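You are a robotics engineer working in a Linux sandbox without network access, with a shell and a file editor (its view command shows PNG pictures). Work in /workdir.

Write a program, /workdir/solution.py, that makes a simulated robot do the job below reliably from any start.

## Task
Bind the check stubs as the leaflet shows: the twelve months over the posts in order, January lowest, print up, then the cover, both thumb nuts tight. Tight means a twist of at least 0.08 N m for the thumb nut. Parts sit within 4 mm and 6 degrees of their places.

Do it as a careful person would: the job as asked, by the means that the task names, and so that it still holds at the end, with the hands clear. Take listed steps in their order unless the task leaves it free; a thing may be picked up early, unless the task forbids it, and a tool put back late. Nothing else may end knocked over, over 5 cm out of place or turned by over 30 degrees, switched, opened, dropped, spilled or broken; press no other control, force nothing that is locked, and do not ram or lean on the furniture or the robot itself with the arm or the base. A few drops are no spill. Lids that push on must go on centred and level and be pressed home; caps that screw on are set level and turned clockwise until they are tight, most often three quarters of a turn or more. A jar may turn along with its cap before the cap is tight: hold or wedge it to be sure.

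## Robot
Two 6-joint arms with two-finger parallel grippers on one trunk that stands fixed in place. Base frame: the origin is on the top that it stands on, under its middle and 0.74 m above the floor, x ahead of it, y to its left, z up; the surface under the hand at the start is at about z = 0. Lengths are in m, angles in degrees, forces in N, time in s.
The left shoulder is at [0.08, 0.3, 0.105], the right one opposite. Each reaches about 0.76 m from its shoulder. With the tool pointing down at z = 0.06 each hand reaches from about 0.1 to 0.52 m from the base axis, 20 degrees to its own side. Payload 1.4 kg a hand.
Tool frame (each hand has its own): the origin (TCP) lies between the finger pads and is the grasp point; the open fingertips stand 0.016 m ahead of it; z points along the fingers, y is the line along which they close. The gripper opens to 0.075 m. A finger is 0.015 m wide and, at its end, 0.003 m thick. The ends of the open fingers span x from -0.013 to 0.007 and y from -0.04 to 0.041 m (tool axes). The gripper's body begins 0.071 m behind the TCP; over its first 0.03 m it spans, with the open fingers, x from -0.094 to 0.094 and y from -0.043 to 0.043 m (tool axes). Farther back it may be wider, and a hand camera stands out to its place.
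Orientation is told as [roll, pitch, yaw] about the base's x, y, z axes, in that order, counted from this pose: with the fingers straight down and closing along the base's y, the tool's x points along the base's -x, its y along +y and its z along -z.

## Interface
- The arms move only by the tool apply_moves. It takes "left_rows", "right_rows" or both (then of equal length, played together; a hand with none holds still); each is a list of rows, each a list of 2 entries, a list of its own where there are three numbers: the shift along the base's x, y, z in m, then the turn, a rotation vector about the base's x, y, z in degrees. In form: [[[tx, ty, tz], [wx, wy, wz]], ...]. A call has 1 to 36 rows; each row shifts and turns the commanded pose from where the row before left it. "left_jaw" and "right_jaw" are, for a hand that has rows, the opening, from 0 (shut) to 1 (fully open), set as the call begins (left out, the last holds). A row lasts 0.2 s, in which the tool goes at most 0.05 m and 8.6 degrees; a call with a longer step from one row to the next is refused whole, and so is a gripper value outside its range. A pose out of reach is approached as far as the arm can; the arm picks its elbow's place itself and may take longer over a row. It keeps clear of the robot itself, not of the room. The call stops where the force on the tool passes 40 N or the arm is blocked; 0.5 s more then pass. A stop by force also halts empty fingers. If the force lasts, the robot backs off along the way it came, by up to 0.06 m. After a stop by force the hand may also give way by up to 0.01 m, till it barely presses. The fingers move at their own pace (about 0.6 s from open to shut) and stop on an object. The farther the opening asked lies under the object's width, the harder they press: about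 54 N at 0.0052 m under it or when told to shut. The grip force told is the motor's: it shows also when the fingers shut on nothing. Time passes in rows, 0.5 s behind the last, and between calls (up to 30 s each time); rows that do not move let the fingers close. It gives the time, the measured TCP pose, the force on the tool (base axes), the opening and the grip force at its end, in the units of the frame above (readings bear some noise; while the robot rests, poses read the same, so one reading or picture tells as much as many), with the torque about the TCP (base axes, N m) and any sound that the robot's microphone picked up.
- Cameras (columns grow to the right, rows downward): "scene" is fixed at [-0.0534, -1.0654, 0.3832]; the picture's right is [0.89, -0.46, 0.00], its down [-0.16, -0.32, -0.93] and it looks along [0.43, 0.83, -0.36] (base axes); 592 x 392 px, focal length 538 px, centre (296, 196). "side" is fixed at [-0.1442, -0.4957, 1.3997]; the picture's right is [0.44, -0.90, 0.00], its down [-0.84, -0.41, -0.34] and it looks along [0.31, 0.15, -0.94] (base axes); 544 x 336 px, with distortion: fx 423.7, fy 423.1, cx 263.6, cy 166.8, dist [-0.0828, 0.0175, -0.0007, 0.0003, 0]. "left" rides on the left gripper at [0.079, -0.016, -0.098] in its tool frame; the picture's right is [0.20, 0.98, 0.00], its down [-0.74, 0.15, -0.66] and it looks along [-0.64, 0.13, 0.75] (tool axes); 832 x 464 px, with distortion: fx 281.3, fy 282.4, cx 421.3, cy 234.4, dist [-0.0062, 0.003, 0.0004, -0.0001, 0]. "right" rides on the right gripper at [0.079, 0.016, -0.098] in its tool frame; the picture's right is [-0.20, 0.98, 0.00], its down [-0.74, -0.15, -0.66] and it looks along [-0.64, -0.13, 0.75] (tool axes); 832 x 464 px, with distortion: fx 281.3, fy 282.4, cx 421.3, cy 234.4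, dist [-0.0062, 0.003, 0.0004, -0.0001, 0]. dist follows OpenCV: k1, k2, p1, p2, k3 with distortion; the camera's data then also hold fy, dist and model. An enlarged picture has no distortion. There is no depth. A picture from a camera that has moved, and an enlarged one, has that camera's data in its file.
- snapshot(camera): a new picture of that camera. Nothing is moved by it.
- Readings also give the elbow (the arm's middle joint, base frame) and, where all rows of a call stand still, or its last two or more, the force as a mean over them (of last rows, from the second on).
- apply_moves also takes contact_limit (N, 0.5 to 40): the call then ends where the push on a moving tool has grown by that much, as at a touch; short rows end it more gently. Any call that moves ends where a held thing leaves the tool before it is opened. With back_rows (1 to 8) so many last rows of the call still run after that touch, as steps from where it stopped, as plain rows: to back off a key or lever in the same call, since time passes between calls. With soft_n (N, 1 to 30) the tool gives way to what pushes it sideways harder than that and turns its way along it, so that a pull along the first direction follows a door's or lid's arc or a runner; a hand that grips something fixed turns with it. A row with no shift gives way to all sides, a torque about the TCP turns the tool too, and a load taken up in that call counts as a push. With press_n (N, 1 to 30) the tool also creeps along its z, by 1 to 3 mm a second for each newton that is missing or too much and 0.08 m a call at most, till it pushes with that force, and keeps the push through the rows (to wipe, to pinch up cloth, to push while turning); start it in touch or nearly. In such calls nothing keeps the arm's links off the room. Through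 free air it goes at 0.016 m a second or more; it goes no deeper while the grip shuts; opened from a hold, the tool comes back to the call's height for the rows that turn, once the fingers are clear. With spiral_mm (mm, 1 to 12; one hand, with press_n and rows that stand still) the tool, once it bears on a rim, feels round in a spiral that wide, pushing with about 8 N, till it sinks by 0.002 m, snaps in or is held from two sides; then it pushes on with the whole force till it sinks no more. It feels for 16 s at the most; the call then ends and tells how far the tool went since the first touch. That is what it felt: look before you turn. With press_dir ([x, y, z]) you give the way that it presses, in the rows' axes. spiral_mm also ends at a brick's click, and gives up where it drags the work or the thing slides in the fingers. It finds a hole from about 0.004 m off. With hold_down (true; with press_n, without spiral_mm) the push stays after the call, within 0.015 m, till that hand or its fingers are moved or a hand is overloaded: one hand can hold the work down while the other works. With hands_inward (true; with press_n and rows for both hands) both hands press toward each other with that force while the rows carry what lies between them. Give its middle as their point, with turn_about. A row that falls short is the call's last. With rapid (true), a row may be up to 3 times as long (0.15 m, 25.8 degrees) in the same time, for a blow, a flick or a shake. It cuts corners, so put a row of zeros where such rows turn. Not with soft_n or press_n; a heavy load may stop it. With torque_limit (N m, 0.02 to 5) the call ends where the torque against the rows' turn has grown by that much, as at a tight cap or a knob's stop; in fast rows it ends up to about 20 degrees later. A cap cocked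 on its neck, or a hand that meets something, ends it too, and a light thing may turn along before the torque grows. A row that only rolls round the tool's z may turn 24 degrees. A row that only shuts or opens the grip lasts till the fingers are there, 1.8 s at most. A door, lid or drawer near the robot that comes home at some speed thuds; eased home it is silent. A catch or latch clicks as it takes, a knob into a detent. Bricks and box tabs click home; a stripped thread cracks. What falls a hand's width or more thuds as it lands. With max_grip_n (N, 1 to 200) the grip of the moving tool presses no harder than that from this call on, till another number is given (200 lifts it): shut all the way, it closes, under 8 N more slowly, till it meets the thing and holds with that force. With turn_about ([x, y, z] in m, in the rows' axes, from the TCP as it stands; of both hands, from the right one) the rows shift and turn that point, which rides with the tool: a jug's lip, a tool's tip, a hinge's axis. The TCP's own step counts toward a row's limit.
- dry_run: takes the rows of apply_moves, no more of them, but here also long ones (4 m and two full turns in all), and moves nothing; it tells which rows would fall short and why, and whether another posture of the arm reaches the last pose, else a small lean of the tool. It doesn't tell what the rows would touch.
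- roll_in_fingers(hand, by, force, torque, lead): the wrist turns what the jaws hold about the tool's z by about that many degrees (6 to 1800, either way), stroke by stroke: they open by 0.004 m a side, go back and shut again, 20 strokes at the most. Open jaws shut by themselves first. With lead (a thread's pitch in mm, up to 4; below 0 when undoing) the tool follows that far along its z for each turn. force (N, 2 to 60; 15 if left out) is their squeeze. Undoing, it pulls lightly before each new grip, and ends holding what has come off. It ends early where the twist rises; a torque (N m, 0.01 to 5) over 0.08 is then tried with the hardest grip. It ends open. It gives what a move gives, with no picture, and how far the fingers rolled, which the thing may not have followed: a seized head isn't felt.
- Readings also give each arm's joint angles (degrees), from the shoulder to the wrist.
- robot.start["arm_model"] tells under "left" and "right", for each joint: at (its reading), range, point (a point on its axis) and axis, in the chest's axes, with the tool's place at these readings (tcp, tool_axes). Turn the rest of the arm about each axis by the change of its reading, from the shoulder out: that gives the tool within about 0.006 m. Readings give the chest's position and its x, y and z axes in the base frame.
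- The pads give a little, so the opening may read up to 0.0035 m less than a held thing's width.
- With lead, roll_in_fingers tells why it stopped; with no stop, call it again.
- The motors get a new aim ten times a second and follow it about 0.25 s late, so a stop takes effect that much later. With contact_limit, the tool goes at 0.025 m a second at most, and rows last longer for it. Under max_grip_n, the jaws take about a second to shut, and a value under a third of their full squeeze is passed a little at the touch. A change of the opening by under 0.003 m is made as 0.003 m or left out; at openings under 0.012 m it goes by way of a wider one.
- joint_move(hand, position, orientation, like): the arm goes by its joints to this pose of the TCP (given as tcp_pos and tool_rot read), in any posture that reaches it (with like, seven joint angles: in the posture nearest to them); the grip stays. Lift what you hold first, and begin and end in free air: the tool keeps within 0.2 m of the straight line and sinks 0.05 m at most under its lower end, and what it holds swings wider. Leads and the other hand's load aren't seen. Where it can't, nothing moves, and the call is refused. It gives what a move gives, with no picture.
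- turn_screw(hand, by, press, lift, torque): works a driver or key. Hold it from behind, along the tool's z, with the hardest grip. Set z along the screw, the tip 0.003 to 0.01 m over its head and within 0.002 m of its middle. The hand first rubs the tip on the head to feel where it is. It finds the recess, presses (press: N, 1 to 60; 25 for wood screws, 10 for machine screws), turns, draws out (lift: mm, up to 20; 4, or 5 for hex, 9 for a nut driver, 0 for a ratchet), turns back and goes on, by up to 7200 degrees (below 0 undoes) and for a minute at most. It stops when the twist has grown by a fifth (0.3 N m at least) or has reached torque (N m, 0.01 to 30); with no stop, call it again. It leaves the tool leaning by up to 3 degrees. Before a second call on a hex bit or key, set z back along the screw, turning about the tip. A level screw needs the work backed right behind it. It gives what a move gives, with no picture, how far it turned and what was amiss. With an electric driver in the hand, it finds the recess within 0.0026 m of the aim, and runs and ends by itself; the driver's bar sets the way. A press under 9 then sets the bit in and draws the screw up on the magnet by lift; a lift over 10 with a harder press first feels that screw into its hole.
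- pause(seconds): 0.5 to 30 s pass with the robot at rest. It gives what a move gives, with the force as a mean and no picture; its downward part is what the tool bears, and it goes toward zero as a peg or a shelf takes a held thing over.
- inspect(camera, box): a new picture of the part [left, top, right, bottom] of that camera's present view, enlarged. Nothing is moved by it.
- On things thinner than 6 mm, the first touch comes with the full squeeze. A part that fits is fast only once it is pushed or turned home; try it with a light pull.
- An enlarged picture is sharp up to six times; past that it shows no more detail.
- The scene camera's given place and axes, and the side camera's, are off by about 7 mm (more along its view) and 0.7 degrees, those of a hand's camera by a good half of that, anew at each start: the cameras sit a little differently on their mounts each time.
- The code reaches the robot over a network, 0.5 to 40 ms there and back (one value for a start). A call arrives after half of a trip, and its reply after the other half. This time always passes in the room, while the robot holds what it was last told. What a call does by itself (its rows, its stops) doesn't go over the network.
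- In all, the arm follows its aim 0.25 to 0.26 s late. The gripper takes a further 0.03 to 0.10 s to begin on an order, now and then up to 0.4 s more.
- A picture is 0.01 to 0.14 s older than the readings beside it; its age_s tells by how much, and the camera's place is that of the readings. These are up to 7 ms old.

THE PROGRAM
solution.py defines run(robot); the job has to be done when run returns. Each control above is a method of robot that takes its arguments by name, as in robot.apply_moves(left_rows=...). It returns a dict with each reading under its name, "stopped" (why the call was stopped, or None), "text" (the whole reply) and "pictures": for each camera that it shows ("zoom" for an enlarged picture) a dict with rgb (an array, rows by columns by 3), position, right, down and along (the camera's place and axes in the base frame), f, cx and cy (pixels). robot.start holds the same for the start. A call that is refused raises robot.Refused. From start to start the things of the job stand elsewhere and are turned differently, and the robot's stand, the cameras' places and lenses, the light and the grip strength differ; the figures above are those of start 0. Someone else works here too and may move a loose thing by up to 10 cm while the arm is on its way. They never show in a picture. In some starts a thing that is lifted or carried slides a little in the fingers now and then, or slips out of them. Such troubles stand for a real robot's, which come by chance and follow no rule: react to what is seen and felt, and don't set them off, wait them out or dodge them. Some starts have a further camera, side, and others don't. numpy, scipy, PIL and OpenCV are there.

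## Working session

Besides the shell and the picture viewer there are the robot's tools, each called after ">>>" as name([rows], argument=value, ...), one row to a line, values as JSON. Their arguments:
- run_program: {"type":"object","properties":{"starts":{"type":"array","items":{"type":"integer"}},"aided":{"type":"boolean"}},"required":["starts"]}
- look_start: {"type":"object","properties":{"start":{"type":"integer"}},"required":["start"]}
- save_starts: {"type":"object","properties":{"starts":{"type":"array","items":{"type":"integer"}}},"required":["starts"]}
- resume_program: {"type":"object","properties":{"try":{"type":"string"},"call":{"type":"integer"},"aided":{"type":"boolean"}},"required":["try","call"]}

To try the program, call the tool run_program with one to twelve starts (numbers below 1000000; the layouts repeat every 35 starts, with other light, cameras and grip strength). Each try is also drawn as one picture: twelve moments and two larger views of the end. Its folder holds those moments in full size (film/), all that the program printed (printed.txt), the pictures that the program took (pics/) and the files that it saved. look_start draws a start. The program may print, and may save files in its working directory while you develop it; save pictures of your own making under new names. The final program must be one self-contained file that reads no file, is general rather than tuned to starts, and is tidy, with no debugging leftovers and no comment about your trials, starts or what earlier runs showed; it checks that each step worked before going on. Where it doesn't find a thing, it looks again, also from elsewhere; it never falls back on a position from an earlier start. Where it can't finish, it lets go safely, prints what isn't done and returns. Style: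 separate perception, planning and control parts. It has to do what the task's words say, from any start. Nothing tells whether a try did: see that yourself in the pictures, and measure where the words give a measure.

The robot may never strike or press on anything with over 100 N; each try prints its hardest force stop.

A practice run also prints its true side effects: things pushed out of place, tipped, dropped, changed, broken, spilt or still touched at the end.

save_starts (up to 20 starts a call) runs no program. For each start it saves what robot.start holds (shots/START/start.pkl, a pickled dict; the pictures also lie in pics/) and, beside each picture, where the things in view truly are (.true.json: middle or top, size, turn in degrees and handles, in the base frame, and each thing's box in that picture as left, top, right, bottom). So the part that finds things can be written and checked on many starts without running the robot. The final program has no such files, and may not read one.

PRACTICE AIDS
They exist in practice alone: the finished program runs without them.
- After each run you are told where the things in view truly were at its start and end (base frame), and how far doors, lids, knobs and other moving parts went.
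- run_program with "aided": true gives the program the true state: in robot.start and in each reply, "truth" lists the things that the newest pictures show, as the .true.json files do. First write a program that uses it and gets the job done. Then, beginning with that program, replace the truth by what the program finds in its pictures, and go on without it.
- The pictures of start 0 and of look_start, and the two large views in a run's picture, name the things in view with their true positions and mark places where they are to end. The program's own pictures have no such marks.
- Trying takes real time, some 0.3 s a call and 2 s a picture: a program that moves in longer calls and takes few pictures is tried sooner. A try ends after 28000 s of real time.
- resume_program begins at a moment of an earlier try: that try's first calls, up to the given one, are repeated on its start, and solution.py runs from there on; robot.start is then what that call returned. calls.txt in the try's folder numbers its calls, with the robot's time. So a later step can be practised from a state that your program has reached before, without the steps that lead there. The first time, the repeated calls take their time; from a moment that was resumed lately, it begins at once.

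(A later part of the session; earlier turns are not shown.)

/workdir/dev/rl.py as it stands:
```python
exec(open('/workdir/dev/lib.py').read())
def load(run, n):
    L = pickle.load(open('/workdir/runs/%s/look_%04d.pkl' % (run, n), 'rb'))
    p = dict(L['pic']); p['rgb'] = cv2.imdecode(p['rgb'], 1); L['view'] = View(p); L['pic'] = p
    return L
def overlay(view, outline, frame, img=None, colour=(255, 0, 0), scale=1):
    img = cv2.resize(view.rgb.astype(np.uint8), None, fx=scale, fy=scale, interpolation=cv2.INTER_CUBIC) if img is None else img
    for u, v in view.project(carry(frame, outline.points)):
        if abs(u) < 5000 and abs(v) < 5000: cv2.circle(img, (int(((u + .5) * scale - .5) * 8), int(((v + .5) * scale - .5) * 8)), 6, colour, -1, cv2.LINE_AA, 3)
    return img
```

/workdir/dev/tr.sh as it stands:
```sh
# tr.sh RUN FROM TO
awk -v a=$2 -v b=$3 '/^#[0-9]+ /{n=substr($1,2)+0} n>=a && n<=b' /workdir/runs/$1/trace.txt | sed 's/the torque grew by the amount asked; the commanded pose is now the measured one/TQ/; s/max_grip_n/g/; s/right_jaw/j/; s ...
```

>>> run_program(starts=[242,210,213,215,216,222,223,226,231,232,233,238], aided=true)

```text
start 242: the program ran to its end; ended at 1251 s after 938 calls; force stops 0; side effects: none; picture: runs/028_start242/film.png
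truly, at the start (base frame, m): stub file middle [0.32, -0.145, 0.081], turned -90.0 degrees; january stub pad middle [0.35, -0.428, 0.011], turned -88.0 degrees; february stub pad middle [0.255, -0.292, 0.011], turned -93.0 degrees; march stub pad middle [0.445, -0.292, 0.011], turned -90.0 degrees; april stub pad middle [0.35, 0.002, 0.011], turned -86.0 degrees; may stub pad middle [0.255, 0.138, 0.011], turned -92.0 degrees; june stub pad middle [0.493, 0.018, 0.011], turned 35.0 degrees; july stub pad middle [0.242, -0.391, 0.011], turned 0.0 degrees; august stub pad middle [0.445, -0.428, 0.011], turned -90.0 degrees; september stub pad middle [0.35, -0.292, 0.011], turned -86.0 degrees; october stub pad middle [0.136, 0.117, 0.005], turned -170.0 degrees; november stub pad middle [0.445, 0.138, 0.011], turned -88.0 degrees; december stub pad middle [0.35, 0.138, 0.011], turned -93.0 degrees; stub file cover middle [0.445, -0.145, 0.01], turned -92.0 degrees; thumb nut middle [0.136, -0.233, 0.007], turned 92.0 degrees; thumb nut middle [0.254, -0.08, 0.013], turned -68.0 degrees
truly, at the end (base frame, m): stub file middle [0.321, -0.145, 0.081], turned -90.0 degrees; january stub pad middle [0.32, -0.145, 0.023], turned -90.0 degrees; february stub pad middle [0.321, -0.145, 0.033], turned -90.0 degrees; march stub pad middle [0.321, -0.144, 0.043], turned -90.0 degrees; april stub pad middle [0.321, -0.144, 0.053], turned -90.0 degrees; may stub pad middle [0.321, -0.145, 0.063], turned -90.0 degrees; june stub pad middle [0.32, -0.145, 0.072], turned -90.0 degrees; july stub pad middle [0.321, -0.144, 0.082], turned -90.0 degrees; august stub pad middle [0.321, -0.145, 0.092], turned -90.0 degrees; september stub pad middle [0.321, -0.144, 0.102], turned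 -90.0 degrees; october stub pad middle [0.321, -0.145, 0.112], turned -90.0 degrees; november stub pad middle [0.322, -0.146, 0.122], turned -90.0 degrees; december stub pad middle [0.322, -0.144, 0.132], turned -90.0 degrees; stub file cover middle [0.321, -0.145, 0.141], turned -90.0 degrees; thumb nut middle [0.335, -0.11, 0.154], turned -163.0 degrees; thumb nut middle [0.335, -0.18, 0.154], turned -15.0 degrees
call 40 SETBACK JANUARY is not in the fingers 
call 285 SETBACK SEPTEMBER is not in the fingers 
call 781 SETBACK SECOND NUT did not go onto its post 
calls 938 real 3115 s stack 13

start 210: the program ran to its end; ended at 1180 s after 826 calls; force stops 0; side effects: none; picture: runs/028_start210/film.png
truly, at the start (base frame, m): stub file middle [0.27, -0.295, 0.081], turned -90.0 degrees; january stub pad middle [0.281, -0.579, 0.011], turned 81.0 degrees; february stub pad middle [0.169, -0.427, 0.011], turned 168.0 degrees; march stub pad middle [0.395, -0.442, 0.011], turned -90.0 degrees; april stub pad middle [0.321, -0.149, 0.011], turned -175.0 degrees; may stub pad middle [0.205, -0.012, 0.011], turned -92.0 degrees; june stub pad middle [0.45, -0.094, 0.01], turned 106.0 degrees; july stub pad middle [0.148, -0.552, 0.01], turned 65.0 degrees; august stub pad middle [0.395, -0.578, 0.011], turned -90.0 degrees; september stub pad middle [0.3, -0.442, 0.011], turned -86.0 degrees; october stub pad middle [0.148, -0.143, 0.01], turned 124.0 degrees; november stub pad middle [0.421, 0.021, 0.011], turned 170.0 degrees; december stub pad middle [0.3, -0.012, 0.011], turned -93.0 degrees; stub file cover middle [0.369, -0.295, 0.01], turned 89.0 degrees; thumb nut middle [0.202, -0.341, 0.013], turned -61.0 degrees; thumb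 nut middle [0.061, -0.468, 0.007], turned 63.0 degrees
truly, at the end (base frame, m): stub file middle [0.27, -0.295, 0.081], turned -90.0 degrees; january stub pad middle [0.271, -0.296, 0.023], turned -90.0 degrees; february stub pad middle [0.27, -0.296, 0.033], turned -90.0 degrees; march stub pad middle [0.271, -0.296, 0.043], turned -90.0 degrees; april stub pad middle [0.27, -0.296, 0.053], turned -90.0 degrees; may stub pad middle [0.271, -0.296, 0.063], turned -90.0 degrees; june stub pad middle [0.27, -0.295, 0.072], turned -90.0 degrees; july stub pad middle [0.27, -0.295, 0.082], turned -90.0 degrees; august stub pad middle [0.27, -0.296, 0.092], turned -90.0 degrees; september stub pad middle [0.27, -0.296, 0.102], turned -90.0 degrees; october stub pad middle [0.27, -0.296, 0.112], turned -90.0 degrees; november stub pad middle [0.271, -0.295, 0.122], turned -90.0 degrees; december stub pad middle [0.27, -0.295, 0.132], turned -91.0 degrees; stub file cover middle [0.269, -0.295, 0.141], turned -90.0 degrees; thumb nut middle [0.284, -0.33, 0.154], turned 1.0 degrees; thumb nut middle [0.284, -0.26, 0.154], turned 150.0 degrees
call 115 SETBACK MARCH cannot be brought over the posts as it is held 
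call 274 SETBACK AUGUST cannot be brought over the posts as it is held 
call 349 SETBACK OCTOBER cannot be brought over the posts as it is held 
call 418 SETBACK DECEMBER cannot be brought over the posts as it is held 
call 439 SETBACK DECEMBER cannot be brought over the posts as it is held 
calls 826 real 2794 s stack 13

start 213: the program ran to its end; ended at 1297 s after 840 calls; force stops 0; side effects: none; picture: runs/028_start213/film.png
truly, at the start (base frame, m): stub file middle [0.269, -0.097, 0.081], turned -89.0 degrees; january stub pad middle [0.306, -0.379, 0.011], turned -87.0 degrees; february stub pad middle [0.176, -0.246, 0.011], turned -119.0 degrees; march stub pad middle [0.398, -0.241, 0.011], turned -89.0 degrees; april stub pad middle [0.295, 0.051, 0.011], turned -85.0 degrees; may stub pad middle [0.147, 0.195, 0.011], turned 104.0 degrees; june stub pad middle [0.436, 0.054, 0.011], turned 92.0 degrees; july stub pad middle [0.185, -0.386, 0.011], turned 51.0 degrees; august stub pad middle [0.401, -0.377, 0.011], turned -89.0 degrees; september stub pad middle [0.303, -0.243, 0.011], turned -85.0 degrees; october stub pad middle [0.19, 0.06, 0.011], turned 1.0 degrees; november stub pad middle [0.387, 0.189, 0.011], turned -87.0 degrees; december stub pad middle [0.292, 0.187, 0.011], turned -92.0 degrees; stub file cover middle [0.394, -0.094, 0.01], turned -91.0 degrees; thumb nut middle [0.197, -0.128, 0.013], turned -76.0 degrees; thumb nut middle [0.145, -0.019, 0.01], turned -29.0 degrees
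truly, at the end (base frame, m): stub file middle [0.269, -0.097, 0.081], turned -89.0 degrees; january stub pad middle [0.269, -0.096, 0.023], turned -89.0 degrees; february stub pad middle [0.27, -0.096, 0.033], turned -89.0 degrees; march stub pad middle [0.269, -0.098, 0.043], turned -89.0 degrees; april stub pad middle [0.27, -0.097, 0.053], turned -89.0 degrees; may stub pad middle [0.27, -0.097, 0.063], turned -89.0 degrees; june stub pad middle [0.269, -0.097, 0.072], turned -89.0 degrees; july stub pad middle [0.269, -0.097, 0.082], turned -89.0 degrees; august stub pad middle [0.27, -0.098, 0.092], turned -89.0 degrees; september stub pad middle [0.269, -0.098, 0.102], turned -89.0 degrees; october stub pad middle [0.269, -0.098, 0.112], turned -89.0 degrees; november stub pad middle [0.269, -0.098, 0.122], turned -89.0 degrees; december stub pad middle [0.27, -0.097, 0.132], turned -89.0 degrees; stub file cover middle [0.27, -0.097, 0.141], turned -89.0 degrees; thumb nut middle [0.283, -0.061, 0.154], turned 33.0 degrees; thumb nut middle [0.284, -0.131, 0.154], turned 78.0 degrees
calls 840 real 3013 s stack 13

start 215: the program ran to its end; ended at 1051 s after 750 calls; force stops 0; side effects: none; picture: runs/028_start215/film.png
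truly, at the start (base frame, m): stub file middle [0.32, 0.155, 0.081], turned -90.0 degrees; january stub pad middle [0.35, -0.128, 0.011], turned -88.0 degrees; february stub pad middle [0.225, 0.067, 0.011], turned -93.0 degrees; march stub pad middle [0.45, -0.018, 0.011], turned 169.0 degrees; april stub pad middle [0.35, 0.302, 0.011], turned -86.0 degrees; may stub pad middle [0.164, 0.431, 0.008], turned 132.0 degrees; june stub pad middle [0.489, 0.283, 0.011], turned -59.0 degrees; july stub pad middle [0.255, -0.128, 0.011], turned -93.0 degrees; august stub pad middle [0.445, -0.128, 0.011], turned -90.0 degrees; september stub pad middle [0.35, 0.008, 0.011], turned -86.0 degrees; october stub pad middle [0.221, 0.313, 0.011], turned 5.0 degrees; november stub pad middle [0.474, 0.467, 0.011], turned -17.0 degrees; december stub pad middle [0.35, 0.438, 0.011], turned -93.0 degrees; stub file cover middle [0.445, 0.155, 0.01], turned -92.0 degrees; thumb nut middle [0.124, 0.051, 0.007], turned 2.0 degrees; thumb nut middle [0.139, -0.068, 0.007], turned -48.0 degrees
truly, at the end (base frame, m): stub file middle [0.32, 0.155, 0.081], turned -90.0 degrees; january stub pad middle [0.32, 0.154, 0.023], turned -91.0 degrees; february stub pad middle [0.32, 0.154, 0.033], turned -91.0 degrees; march stub pad middle [0.321, 0.154, 0.043], turned -91.0 degrees; april stub pad middle [0.321, 0.156, 0.053], turned -91.0 degrees; may stub pad middle [0.32, 0.155, 0.063], turned -90.0 degrees; june stub pad middle [0.32, 0.154, 0.072], turned -90.0 degrees; july stub pad middle [0.32, 0.156, 0.082], turned -90.0 degrees; august stub pad middle [0.321, 0.155, 0.092], turned -90.0 degrees; september stub pad middle [0.321, 0.155, 0.102], turned -90.0 degrees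; october stub pad middle [0.321, 0.156, 0.112], turned -90.0 degrees; november stub pad middle [0.32, 0.155, 0.122], turned -90.0 degrees; december stub pad middle [0.32, 0.155, 0.132], turned -90.0 degrees; stub file cover middle [0.32, 0.155, 0.141], turned -91.0 degrees; thumb nut middle [0.334, 0.19, 0.154], turned 75.0 degrees; thumb nut middle [0.334, 0.12, 0.154], turned -11.0 degrees
call 218 SETBACK JULY has moved 
calls 750 real 2342 s stack 13

start 216: the program ran to its end; ended at 1105 s after 788 calls; force stops 0; side effects: none; picture: runs/028_start216/film.png
truly, at the start (base frame, m): stub file middle [0.32, -0.145, 0.081], turned -90.0 degrees; january stub pad middle [0.35, -0.428, 0.011], turned -88.0 degrees; february stub pad middle [0.255, -0.292, 0.011], turned -93.0 degrees; march stub pad middle [0.445, -0.292, 0.011], turned -90.0 degrees; april stub pad middle [0.35, 0.002, 0.011], turned -86.0 degrees; may stub pad middle [0.267, 0.032, 0.011], turned -105.0 degrees; june stub pad middle [0.472, -0.004, 0.011], turned -58.0 degrees; july stub pad middle [0.209, -0.446, 0.011], turned -3.0 degrees; august stub pad middle [0.445, -0.428, 0.011], turned -90.0 degrees; september stub pad middle [0.35, -0.292, 0.011], turned -86.0 degrees; october stub pad middle [0.12, 0.039, 0.005], turned -118.0 degrees; november stub pad middle [0.462, 0.132, 0.011], turned 0.0 degrees; december stub pad middle [0.35, 0.138, 0.011], turned -93.0 degrees; stub file cover middle [0.416, -0.147, 0.01], turned -101.0 degrees; thumb nut middle [0.147, -0.218, 0.007], turned -66.0 degrees; thumb nut middle [0.197, -0.24, 0.01], turned -109.0 degrees
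truly, at the end (base frame, m): stub file middle [0.32, -0.145, 0.081], turned -90.0 degrees; january stub pad middle [0.32, -0.145, 0.023], turned -90.0 degrees; february stub pad middle [0.321, -0.145, 0.033], turned -91.0 degrees; march stub pad middle [0.321, -0.145, 0.043], turned -91.0 degrees; april stub pad middle [0.321, -0.146, 0.053], turned -90.0 degrees; may stub pad middle [0.32, -0.145, 0.063], turned -90.0 degrees; june stub pad middle [0.32, -0.146, 0.072], turned -90.0 degrees; july stub pad middle [0.32, -0.145, 0.082], turned -91.0 degrees; august stub pad middle [0.321, -0.146, 0.092], turned -90.0 degrees; september stub pad middle [0.321, -0.145, 0.102], turned -90.0 degrees; october stub pad middle [0.32, -0.145, 0.112], turned -90.0 degrees; november stub pad middle [0.32, -0.145, 0.122], turned -90.0 degrees; december stub pad middle [0.321, -0.145, 0.132], turned -90.0 degrees; stub file cover middle [0.32, -0.146, 0.141], turned -91.0 degrees; thumb nut middle [0.335, -0.11, 0.154], turned 18.0 degrees; thumb nut middle [0.334, -0.18, 0.154], turned -137.0 degrees
call 44 SETBACK the file is not where it was 
calls 788 real 2779 s stack 13

start 222: the program ran to its end; ended at 1014 s after 733 calls; force stops 0; side effects: none; picture: runs/028_start222/film.png
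truly, at the start (base frame, m): stub file middle [0.316, -0.097, 0.081], turned -91.0 degrees; january stub pad middle [0.342, -0.38, 0.011], turned -89.0 degrees; february stub pad middle [0.249, -0.243, 0.011], turned -94.0 degrees; march stub pad middle [0.439, -0.246, 0.011], turned -91.0 degrees; april stub pad middle [0.348, 0.049, 0.011], turned -87.0 degrees; may stub pad middle [0.189, 0.218, 0.01], turned -43.0 degrees; june stub pad middle [0.454, 0.083, 0.011], turned 176.0 degrees; july stub pad middle [0.202, -0.381, 0.011], turned 28.0 degrees; august stub pad middle [0.437, -0.382, 0.011], turned -91.0 degrees; september stub pad middle [0.344, -0.245, 0.011], turned -87.0 degrees; october stub pad middle [0.216, 0.072, 0.011], turned 50.0 degrees; november stub pad middle [0.465, 0.202, 0.011], turned -51.0 degrees; december stub pad middle [0.35, 0.185, 0.011], turned -94.0 degrees; stub file cover middle [0.441, -0.099, 0.01], turned -93.0 degrees; thumb nut middle [0.193, -0.214, 0.01], turned 103.0 degrees; thumb nut middle [0.205, -0.101, 0.013], turned -111.0 degrees
truly, at the end (base frame, m): stub file middle [0.316, -0.097, 0.081], turned -91.0 degrees; january stub pad middle [0.317, -0.098, 0.023], turned -91.0 degrees; february stub pad middle [0.317, -0.098, 0.033], turned -91.0 degrees; march stub pad middle [0.317, -0.098, 0.043], turned -91.0 degrees; april stub pad middle [0.317, -0.098, 0.053], turned -91.0 degrees; may stub pad middle [0.316, -0.097, 0.063], turned -91.0 degrees; june stub pad middle [0.317, -0.098, 0.072], turned -91.0 degrees; july stub pad middle [0.317, -0.098, 0.082], turned -91.0 degrees; august stub pad middle [0.316, -0.098, 0.092], turned -91.0 degrees; september stub pad middle [0.317, -0.097, 0.102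], turned -91.0 degrees; october stub pad middle [0.317, -0.097, 0.112], turned -91.0 degrees; november stub pad middle [0.316, -0.097, 0.122], turned -91.0 degrees; december stub pad middle [0.316, -0.097, 0.132], turned -91.0 degrees; stub file cover middle [0.317, -0.098, 0.141], turned -91.0 degrees; thumb nut middle [0.33, -0.132, 0.154], turned -119.0 degrees; thumb nut middle [0.331, -0.063, 0.154], turned -1.0 degrees
calls 733 real 2361 s stack 13

start 223: the program ran to its end; ended at 1172 s after 864 calls; force stops 0; side effects: none; picture: runs/028_start223/film.png
truly, at the start (base frame, m): stub file middle [0.32, -0.095, 0.081], turned -90.0 degrees; january stub pad middle [0.35, -0.378, 0.011], turned -88.0 degrees; february stub pad middle [0.234, -0.277, 0.011], turned -10.0 degrees; march stub pad middle [0.445, -0.242, 0.011], turned -90.0 degrees; april stub pad middle [0.35, 0.052, 0.011], turned -86.0 degrees; may stub pad middle [0.115, 0.148, 0.005], turned -83.0 degrees; june stub pad middle [0.445, 0.052, 0.011], turned -88.0 degrees; july stub pad middle [0.215, -0.384, 0.011], turned 95.0 degrees; august stub pad middle [0.445, -0.378, 0.011], turned -90.0 degrees; september stub pad middle [0.35, -0.242, 0.011], turned -86.0 degrees; october stub pad middle [0.242, 0.13, 0.011], turned -113.0 degrees; november stub pad middle [0.445, 0.188, 0.011], turned -88.0 degrees; december stub pad middle [0.35, 0.188, 0.011], turned -93.0 degrees; stub file cover middle [0.445, -0.095, 0.01], turned -92.0 degrees; thumb nut middle [0.211, -0.172, 0.013], turned -175.0 degrees; thumb nut middle [0.247, -0.157, 0.013], turned -102.0 degrees
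truly, at the end (base frame, m): stub file middle [0.321, -0.095, 0.081], turned -90.0 degrees; january stub pad middle [0.32, -0.096, 0.023], turned -90.0 degrees; february stub pad middle [0.321, -0.094, 0.033], turned -90.0 degrees; march stub pad middle [0.32, -0.094, 0.043], turned -90.0 degrees; april stub pad middle [0.321, -0.095, 0.053], turned -90.0 degrees; may stub pad middle [0.321, -0.096, 0.063], turned -91.0 degrees; june stub pad middle [0.32, -0.095, 0.072], turned -90.0 degrees; july stub pad middle [0.32, -0.095, 0.082], turned -90.0 degrees; august stub pad middle [0.321, -0.096, 0.092], turned -90.0 degrees; september stub pad middle [0.322, -0.096, 0.102], turned -90.0 degrees; october stub pad middle [0.32, -0.096, 0.112], turned -90.0 degrees; november stub pad middle [0.322, -0.096, 0.122], turned -90.0 degrees; december stub pad middle [0.321, -0.095, 0.132], turned -90.0 degrees; stub file cover middle [0.321, -0.095, 0.141], turned -90.0 degrees; thumb nut middle [0.335, -0.06, 0.154], turned -86.0 degrees; thumb nut middle [0.335, -0.13, 0.154], turned -14.0 degrees
call 83 SETBACK JANUARY did not go over the posts 
call 355 SETBACK OCTOBER is not where it was 
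call 512 SETBACK cannot see how FIRST NUT lies in the fingers 
calls 864 real 2568 s stack 13

start 226: the program ran to its end; ended at 1059 s after 723 calls; force stops 0; side effects: none; picture: runs/028_start226/film.png
truly, at the start (base frame, m): stub file middle [0.277, 0.201, 0.081], turned -97.0 degrees; january stub pad middle [0.3, -0.078, 0.011], turned -88.0 degrees; february stub pad middle [0.212, 0.029, 0.011], turned -68.0 degrees; march stub pad middle [0.395, 0.058, 0.011], turned -90.0 degrees; april stub pad middle [0.3, 0.352, 0.011], turned -86.0 degrees; may stub pad middle [0.074, 0.464, 0.005], turned -60.0 degrees; june stub pad middle [0.424, 0.357, 0.011], turned 28.0 degrees; july stub pad middle [0.121, -0.084, 0.009], turned -16.0 degrees; august stub pad middle [0.395, -0.078, 0.011], turned -90.0 degrees; september stub pad middle [0.3, 0.058, 0.011], turned -86.0 degrees; october stub pad middle [0.194, 0.382, 0.011], turned 81.0 degrees; november stub pad middle [0.406, 0.496, 0.011], turned -174.0 degrees; december stub pad middle [0.3, 0.488, 0.011], turned -93.0 degrees; stub file cover middle [0.395, 0.205, 0.01], turned -92.0 degrees; thumb nut middle [0.2, 0.201, 0.013], turned 167.0 degrees; thumb nut middle [0.075, 0.102, 0.007], turned 162.0 degrees
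truly, at the end (base frame, m): stub file middle [0.278, 0.2, 0.081], turned -97.0 degrees; january stub pad middle [0.277, 0.201, 0.023], turned -97.0 degrees; february stub pad middle [0.278, 0.2, 0.033], turned -97.0 degrees; march stub pad middle [0.278, 0.201, 0.043], turned -96.0 degrees; april stub pad middle [0.278, 0.201, 0.053], turned -96.0 degrees; may stub pad middle [0.277, 0.201, 0.063], turned -96.0 degrees; june stub pad middle [0.278, 0.2, 0.072], turned -97.0 degrees; july stub pad middle [0.277, 0.201, 0.082], turned -97.0 degrees; august stub pad middle [0.277, 0.201, 0.092], turned -97.0 degrees; september stub pad middle [0.277, 0.2, 0.102], turned -97.0 degrees; october stub pad middle [0.277, 0.201, 0.112], turned -97.0 degrees; november stub pad middle [0.277, 0.2, 0.122], turned -97.0 degrees; december stub pad middle [0.278, 0.201, 0.132], turned -97.0 degrees; stub file cover middle [0.279, 0.2, 0.141], turned -97.0 degrees; thumb nut middle [0.288, 0.164, 0.154], turned -80.0 degrees; thumb nut middle [0.296, 0.234, 0.154], turned -154.0 degrees
call 92 SETBACK MARCH is not where it was 
call 564 SETBACK the hand was stopped on its way down 
calls 723 real 2604 s stack 13

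start 231: the program ran to its end; ended at 1143 s after 815 calls; force stops 0; side effects: none; picture: runs/028_start231/film.png
truly, at the start (base frame, m): stub file middle [0.297, -0.143, 0.081], turned 149.0 degrees; january stub pad middle [0.35, -0.428, 0.011], turned -88.0 degrees; february stub pad middle [0.18, -0.292, 0.009], turned -12.0 degrees; march stub pad middle [0.445, -0.292, 0.011], turned -90.0 degrees; april stub pad middle [0.35, 0.002, 0.011], turned -86.0 degrees; may stub pad middle [0.121, 0.08, 0.005], turned -96.0 degrees; june stub pad middle [0.457, 0.0, 0.011], turned 146.0 degrees; july stub pad middle [0.221, -0.442, 0.011], turned 53.0 degrees; august stub pad middle [0.445, -0.428, 0.011], turned -90.0 degrees; september stub pad middle [0.35, -0.292, 0.011], turned -86.0 degrees; october stub pad middle [0.264, 0.091, 0.011], turned 112.0 degrees; november stub pad middle [0.467, 0.148, 0.011], turned 171.0 degrees; december stub pad middle [0.35, 0.138, 0.011], turned -93.0 degrees; stub file cover middle [0.445, -0.145, 0.01], turned -92.0 degrees; thumb nut middle [0.125, -0.221, 0.007], turned -10.0 degrees; thumb nut middle [0.238, -0.358, 0.013], turned -177.0 degrees
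truly, at the end (base frame, m): stub file middle [0.297, -0.144, 0.081], turned 149.0 degrees; january stub pad middle [0.298, -0.144, 0.023], turned 148.0 degrees; february stub pad middle [0.298, -0.144, 0.033], turned 148.0 degrees; march stub pad middle [0.298, -0.143, 0.043], turned 149.0 degrees; april stub pad middle [0.297, -0.144, 0.053], turned 149.0 degrees; may stub pad middle [0.297, -0.143, 0.063], turned 148.0 degrees; june stub pad middle [0.296, -0.144, 0.072], turned 148.0 degrees; july stub pad middle [0.298, -0.144, 0.082], turned 148.0 degrees; august stub pad middle [0.297, -0.144, 0.092], turned 148.0 degrees; september stub pad middle [0.297, -0.144, 0.102], turned 148.0 degrees; october stub pad middle [0.297, -0.143, 0.112], turned 149.0 degrees; november stub pad middle [0.297, -0.143, 0.122], turned 149.0 degrees; december stub pad middle [0.297, -0.144, 0.132], turned 148.0 degrees; stub file cover middle [0.297, -0.144, 0.141], turned 149.0 degrees; thumb nut middle [0.32, -0.174, 0.154], turned 92.0 degrees; thumb nut middle [0.26, -0.137, 0.154], turned -45.0 degrees
calls 815 real 2792 s stack 13

start 232: the program ran to its end; ended at 1063 s after 757 calls; force stops 0; side effects: none; picture: runs/028_start232/film.png
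truly, at the start (base frame, m): stub file middle [0.32, 0.155, 0.081], turned -90.0 degrees; january stub pad middle [0.35, -0.128, 0.011], turned -88.0 degrees; february stub pad middle [0.108, 0.084, 0.005], turned 130.0 degrees; march stub pad middle [0.445, 0.008, 0.011], turned -90.0 degrees; april stub pad middle [0.35, 0.302, 0.011], turned -86.0 degrees; may stub pad middle [0.241, 0.42, 0.011], turned -173.0 degrees; june stub pad middle [0.452, 0.32, 0.011], turned 40.0 degrees; july stub pad middle [0.22, -0.141, 0.011], turned -37.0 degrees; august stub pad middle [0.445, -0.128, 0.011], turned -90.0 degrees; september stub pad middle [0.35, 0.008, 0.011], turned -86.0 degrees; october stub pad middle [0.255, 0.302, 0.011], turned -92.0 degrees; november stub pad middle [0.433, 0.472, 0.011], turned 96.0 degrees; december stub pad middle [0.35, 0.438, 0.011], turned -93.0 degrees; stub file cover middle [0.442, 0.182, 0.01], turned -14.0 degrees; thumb nut middle [0.198, 0.129, 0.01], turned -164.0 degrees; thumb nut middle [0.219, 0.222, 0.013], turned 93.0 degrees
truly, at the end (base frame, m): stub file middle [0.321, 0.156, 0.081], turned -90.0 degrees; january stub pad middle [0.321, 0.156, 0.023], turned -90.0 degrees; february stub pad middle [0.322, 0.156, 0.033], turned -90.0 degrees; march stub pad middle [0.32, 0.156, 0.043], turned -90.0 degrees; april stub pad middle [0.321, 0.156, 0.053], turned -90.0 degrees; may stub pad middle [0.321, 0.156, 0.063], turned -90.0 degrees; june stub pad middle [0.321, 0.157, 0.072], turned -90.0 degrees; july stub pad middle [0.321, 0.156, 0.082], turned -89.0 degrees; august stub pad middle [0.32, 0.156, 0.092], turned -90.0 degrees; september stub pad middle [0.321, 0.156, 0.102], turned -90.0 degrees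; october stub pad middle [0.321, 0.156, 0.112], turned -90.0 degrees; november stub pad middle [0.321, 0.156, 0.122], turned -91.0 degrees; december stub pad middle [0.32, 0.156, 0.132], turned -90.0 degrees; stub file cover middle [0.32, 0.156, 0.141], turned -90.0 degrees; thumb nut middle [0.335, 0.121, 0.154], turned -147.0 degrees; thumb nut middle [0.335, 0.191, 0.154], turned -146.0 degrees
call 33 SETBACK COVER is not where it was 
call 233 SETBACK the hand was stopped on its way down 
calls 757 real 2571 s stack 13

start 233: the program ran to its end; ended at 1054 s after 760 calls; force stops 0; side effects: none; picture: runs/028_start233/film.png
truly, at the start (base frame, m): stub file middle [0.32, 0.155, 0.081], turned -90.0 degrees; january stub pad middle [0.316, -0.117, 0.011], turned -96.0 degrees; february stub pad middle [0.186, 0.033, 0.009], turned -138.0 degrees; march stub pad middle [0.445, 0.008, 0.011], turned -90.0 degrees; april stub pad middle [0.332, 0.29, 0.011], turned -98.0 degrees; may stub pad middle [0.21, 0.416, 0.011], turned 0.0 degrees; june stub pad middle [0.445, 0.302, 0.011], turned -88.0 degrees; july stub pad middle [0.198, -0.134, 0.01], turned -146.0 degrees; august stub pad middle [0.445, -0.128, 0.011], turned -90.0 degrees; september stub pad middle [0.35, 0.008, 0.011], turned -86.0 degrees; october stub pad middle [0.255, 0.302, 0.011], turned -92.0 degrees; november stub pad middle [0.445, 0.438, 0.011], turned -88.0 degrees; december stub pad middle [0.35, 0.438, 0.011], turned -93.0 degrees; stub file cover middle [0.462, 0.143, 0.01], turned 97.0 degrees; thumb nut middle [0.234, 0.22, 0.013], turned 139.0 degrees; thumb nut middle [0.156, -0.054, 0.007], turned -18.0 degrees
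truly, at the end (base frame, m): stub file middle [0.32, 0.155, 0.081], turned -90.0 degrees; january stub pad middle [0.321, 0.155, 0.023], turned -91.0 degrees; february stub pad middle [0.321, 0.154, 0.033], turned -90.0 degrees; march stub pad middle [0.321, 0.154, 0.043], turned -90.0 degrees; april stub pad middle [0.321, 0.155, 0.053], turned -90.0 degrees; may stub pad middle [0.32, 0.154, 0.063], turned -90.0 degrees; june stub pad middle [0.32, 0.155, 0.072], turned -90.0 degrees; july stub pad middle [0.32, 0.155, 0.082], turned -90.0 degrees; august stub pad middle [0.321, 0.155, 0.092], turned -90.0 degrees; september stub pad middle [0.321, 0.154, 0.102], turned -90.0 degrees; october stub pad middle [0.32, 0.155, 0.112], turned -90.0 degrees; november stub pad middle [0.32, 0.155, 0.122], turned -90.0 degrees; december stub pad middle [0.32, 0.155, 0.132], turned -90.0 degrees; stub file cover middle [0.319, 0.154, 0.141], turned -90.0 degrees; thumb nut middle [0.334, 0.12, 0.154], turned -103.0 degrees; thumb nut middle [0.334, 0.19, 0.154], turned 33.0 degrees
call 62 SETBACK FEBRUARY has moved 
call 65 SETBACK FEBRUARY has moved 
calls 760 real 2244 s stack 13

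start 238: the program ran to its end; ended at 1180 s after 855 calls; force stops 0; side effects: none; picture: runs/028_start238/film.png
truly, at the start (base frame, m): stub file middle [0.32, -0.095, 0.081], turned -90.0 degrees; january stub pad middle [0.35, -0.378, 0.011], turned -88.0 degrees; february stub pad middle [0.255, -0.242, 0.011], turned -93.0 degrees; march stub pad middle [0.445, -0.242, 0.011], turned -90.0 degrees; april stub pad middle [0.35, 0.052, 0.011], turned -86.0 degrees; may stub pad middle [0.108, 0.093, 0.005], turned 98.0 degrees; june stub pad middle [0.479, 0.084, 0.011], turned 11.0 degrees; july stub pad middle [0.255, -0.378, 0.011], turned -93.0 degrees; august stub pad middle [0.445, -0.378, 0.011], turned -90.0 degrees; september stub pad middle [0.35, -0.242, 0.011], turned -86.0 degrees; october stub pad middle [0.255, 0.052, 0.011], turned -92.0 degrees; november stub pad middle [0.445, 0.188, 0.011], turned -88.0 degrees; december stub pad middle [0.35, 0.188, 0.011], turned -93.0 degrees; stub file cover middle [0.445, -0.095, 0.01], turned -92.0 degrees; thumb nut middle [0.192, -0.152, 0.009], turned 88.0 degrees; thumb nut middle [0.168, -0.238, 0.007], turned -88.0 degrees
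truly, at the end (base frame, m): stub file middle [0.321, -0.095, 0.081], turned -90.0 degrees; january stub pad middle [0.321, -0.095, 0.023], turned -90.0 degrees; february stub pad middle [0.321, -0.094, 0.033], turned -90.0 degrees; march stub pad middle [0.32, -0.094, 0.043], turned -90.0 degrees; april stub pad middle [0.321, -0.096, 0.053], turned -90.0 degrees; may stub pad middle [0.321, -0.096, 0.063], turned -90.0 degrees; june stub pad middle [0.321, -0.095, 0.072], turned -90.0 degrees; july stub pad middle [0.321, -0.095, 0.082], turned -90.0 degrees; august stub pad middle [0.321, -0.094, 0.092], turned -90.0 degrees; september stub pad middle [0.32, -0.094, 0.102], turned -90.0 degrees; october stub pad middle [0.321, -0.094, 0.112], turned -90.0 degrees; november stub pad middle [0.321, -0.094, 0.122], turned -91.0 degrees; december stub pad middle [0.321, -0.095, 0.132], turned -91.0 degrees; stub file cover middle [0.321, -0.095, 0.141], turned -89.0 degrees; thumb nut middle [0.335, -0.13, 0.154], turned 149.0 degrees; thumb nut middle [0.335, -0.06, 0.154], turned 19.0 degrees
call 406 SETBACK DECEMBER is not in the fingers 
calls 855 real 2762 s stack 13
```

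View /workdir/runs/028_start242/film.png

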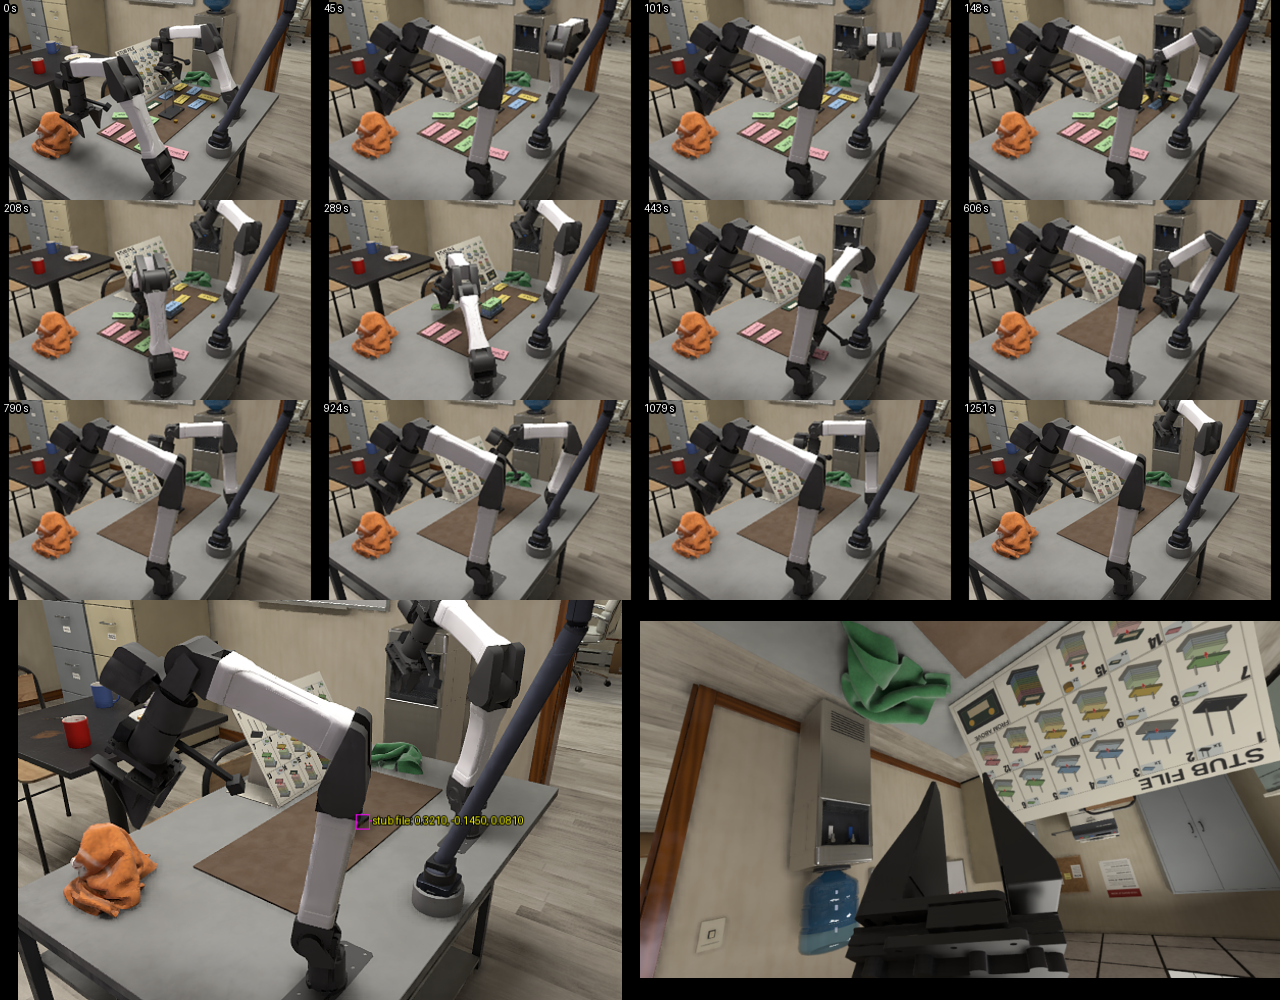

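```bash
cd /workdir; bash dev/tr.sh 028_start223 33 84 150 | grep -v "^saw\|apply 1 d\|snapshot\|^held" | cut -c1-130
```

```text
follow FILE True 0.815 233 [ 1.42 -1.06 0.86 0.12 -0.11 -0.1 ] 16.4
#34 r apply 4 {'contact_limit': 14.0} d [ -1.5 -1.7 -30.8] t 91 [ 351.1 -364.7 39.2] F [-0.3, -0.3, 0.3] T [-0.03, 0.04, -0.03] w 
follow FILE True 0.833 200 [ 1.07 -0.91 0.31 -0.27 -0.23 0.06] 16.9
#38 r apply 2 {'contact_limit': 14.0} d [ -0.4 0.5 -12. ] t 94 [ 351.2 -363.7 25.8] F [-1.5, 0.8, -1.0] T [0.05, 0.0, 0.03] w 65.0
#40 r apply 1 {'g': 20.0, 'j': 0.0} d [0. 0. 0.] t 96 [ 352.6 -363.6 24.1] F [3.5, -1.3, 1.8] T [0.05, 0.01, 0.0] w 51.3 16.4 
#41 r apply 5 d [ 0.3 -0. 44.9] t 98 [ 351.7 -363. 65.4] F [1.3, -1.6, -0.6] T [0.04, -0.01, 0.04] w 51.3 16.4 
follow FILE True 0.852 173 [ 0.23 -0.12 -0.11 0.29 -0.11 -0.12] 3.29
#43 r apply 11 d [-90.4 274.5 116.8] t 101 [260.7 -88.1 184.4] F [-2.7, -2.9, -3.6] T [0.02, -0.06, 0.01] w 51.3 16 
follow FILE False 0.726 146 [-0.36 1.76 -2.3 0.07 -0.16 0.34] 39.3
follow FILE True 0.764 155 [-0.27 1.48 -1.23 -0.43 -0.46 0.76] 10.2
#46 r apply 6 d [62.4 2.2 -6. ] t 103 [322.3 -86.6 178.8] F [-1.0, -1.3, -0.9] T [0.01, -0.05, 0.0] w 51.3 16.5 
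follow FILE False 0.573 47 [-1.51 0.01 -1.71 0.08 0.05 -1.28] inf
#50 r apply 2 d [-1.4 -0.4 -3.8] t 105 [323.1 -87.7 173.1] F [1.6, 0.8, 0.8] T [-0.01, 0.02, 0.0] w 51.3 16.3 
over the tips [-0.5 -0.25 -0.75 0.02 -0.14 0.02]
#55 r apply 3 {'contact_limit': 14.0} d [ 0.2 -0.5 -11.2] t 110 [323.7 -86.4 171.1] F [3.4, 2.4, 6.3] T [-0.18, -0.02, -0.04] w 51
holes [[-0.47 0.29 1.19] [-0.47 0.12 1.29]]
#57 r apply 2 d [ 0. -0. 6.8] t 111 [323.2 -86.9 168.3] F [-2.2, -0.6, -2.0] T [0.01, 0.0, -0.04] w 51.3 16.3 
#58 r apply 2 d [ 0. -0. 9.7] t 112 [322.9 -86.5 179.1] F [-2.3, -1.8, -3.4] T [0.02, -0.01, -0.01] w 51.3 16.1 
#59 r apply 4 d [-58.8 -1.9 3. ] t 113 [265.1 -87.5 180.4] F [2.0, 1.0, 0.7] T [0.01, 0.02, 0.06] w 51.3 15.9 
follow FILE True 0.751 142 [-0.35 0.19 -0.82 -0.09 -0.09 0.36] 1.79
#61 r apply 5 d [57.7 1.7 -2.3] t 115 [322. -86.6 178.7] F [-1.6, -0.4, -2.2] T [-0.03, -0.02, -0.03] w 51.3 16 
follow FILE False 0.687 57 [-1.51 0.05 -1.38 0.11 -0.04 -1.43] 59.9
#64 r apply 2 d [ 0. 0.7 -6. ] t 117 [324. -85.8 172.2] F [1.5, 0.5, -0.2] T [-0.02, 0.0, 0.02] w 51.3 16.3 
over the tips [-0.01 0.2 -0.69 -0.07 -0.05 -0.01]
#67 r apply 3 {'contact_limit': 14.0} d [ -0.3 -0. -11.3] t 120 [322.4 -85.5 170.9] F [2.2, -0.3, 5.4] T [-0.06, -0.02, 0.01] w 51
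holes [[-0.37 -0.12 1.76] [-0.37 -0.03 1.89]]
#69 r apply 2 d [0. 0. 6.2] t 121 [322.4 -85.3 171.3] F [-3.7, -2.6, -1.3] T [0.06, -0.04, -0.05] w 51.3 16.2 
#70 r apply 2 d [0. 0. 5.9] t 122 [322.9 -86.9 172.6] F [-2.8, -0.9, -2.7] T [0.04, 0.01, -0.03] w 51.3 16.5 
#72 r apply 4 d [-58.2 -1.9 3.1] t 124 [265.3 -87.5 181.8] F [1.7, -0.2, -0.5] T [0.0, -0.02, 0.03] w 51.3 16.4 
follow FILE True 0.76 139 [-0.32 0.39 -0.79 -0.06 -0.05 0.26] 1.72
#74 r apply 5 d [58. 1.8 -4. ] t 126 [321.1 -85.6 178.4] F [-2.5, -2.2, -4.3] T [0.05, -0.02, 0.03] w 51.3 16 
follow FILE False 0.529 45 [ 1.27 0. -2.42 -0.78 -0.06 -0.12] inf
#77 r apply 2 d [-1. 0.6 -5.8] t 128 [323.8 -86.6 171.8] F [1.8, 0.5, 1.1] T [-0.03, 0.01, 0.0] w 51.3 16.3 
over the tips [ 0.25 0.29 -0.31 0.11 -0.06 -0.05]
#79 r apply 3 {'contact_limit': 14.0} d [ -0.3 0.2 -11.7] t 131 [323.9 -86.7 170.2] F [-2.5, -0.4, 2.5] T [-0.12, -0.16, 0.01] w 5
holes [[0.22 0.59 1.24] [0.22 0.8 1.79]]
#81 r apply 2 d [ 0. -0. 6.7] t 132 [323.1 -85.6 171. ] F [-0.2, 0.5, 0.9] T [0.03, 0.03, 0.07] w 51.3 16.5 
#82 r apply 2 d [ 0. -0. 6.1] t 133 [322.9 -86. 173.3] F [-2.7, -1.6, -2.2] T [0.07, -0.01, 0.04] w 51.3 16.1 
SETBACK JANUARY did not go over the posts 
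CHECKPOINT call 83 stack 0 real 249 s
follow FILE False 0.605 52 [-2.78 -0.2 -1.68 -0.25 -0.13 -1.4 ] inf
```

```bash
cd /workdir; cat dev/v.py; last=$(ls runs/028_start242/look_* | tail -1 | sed 's/.*_0*//; s/.pkl//'); echo $last; python3 dev/v.py 028_start223 45 49 60 63
```

```text
exec(open('/workdir/dev/rl.py').read())
ims=[]
for n in map(int,sys.argv[2:]):
    L=load(sys.argv[1],n); v=L['view']; im=v.rgb.astype(np.uint8).copy(); back=inverse(L['camera'])
    if L['held']:
        name,fr=L['held']; overlay(v,barrel_outline(fr) if name in NUTS else leaf_outline(v,name,fr),fr,im,(0,255,0))
    for name,f in L['things'].items():
        fr=back@f
        if fr[2,3]>.03: overlay(v,tip_outline(v,fr) if 'TIP' in name else barrel_outline(fr) if name in NUTS else file_outline(v,stack_height(L['stack']),fr) if name==FILE else leaf_outline(v,name,fr)[::2],fr,im)
    cv2.putText(im,str(n),(5,25),0,.8,(255,255,0),2); ims.append(im)
mont(ims,size=(624,348) if len(ims)<5 else (500,279),cols=2 if len(ims)<5 else 3)
936
```

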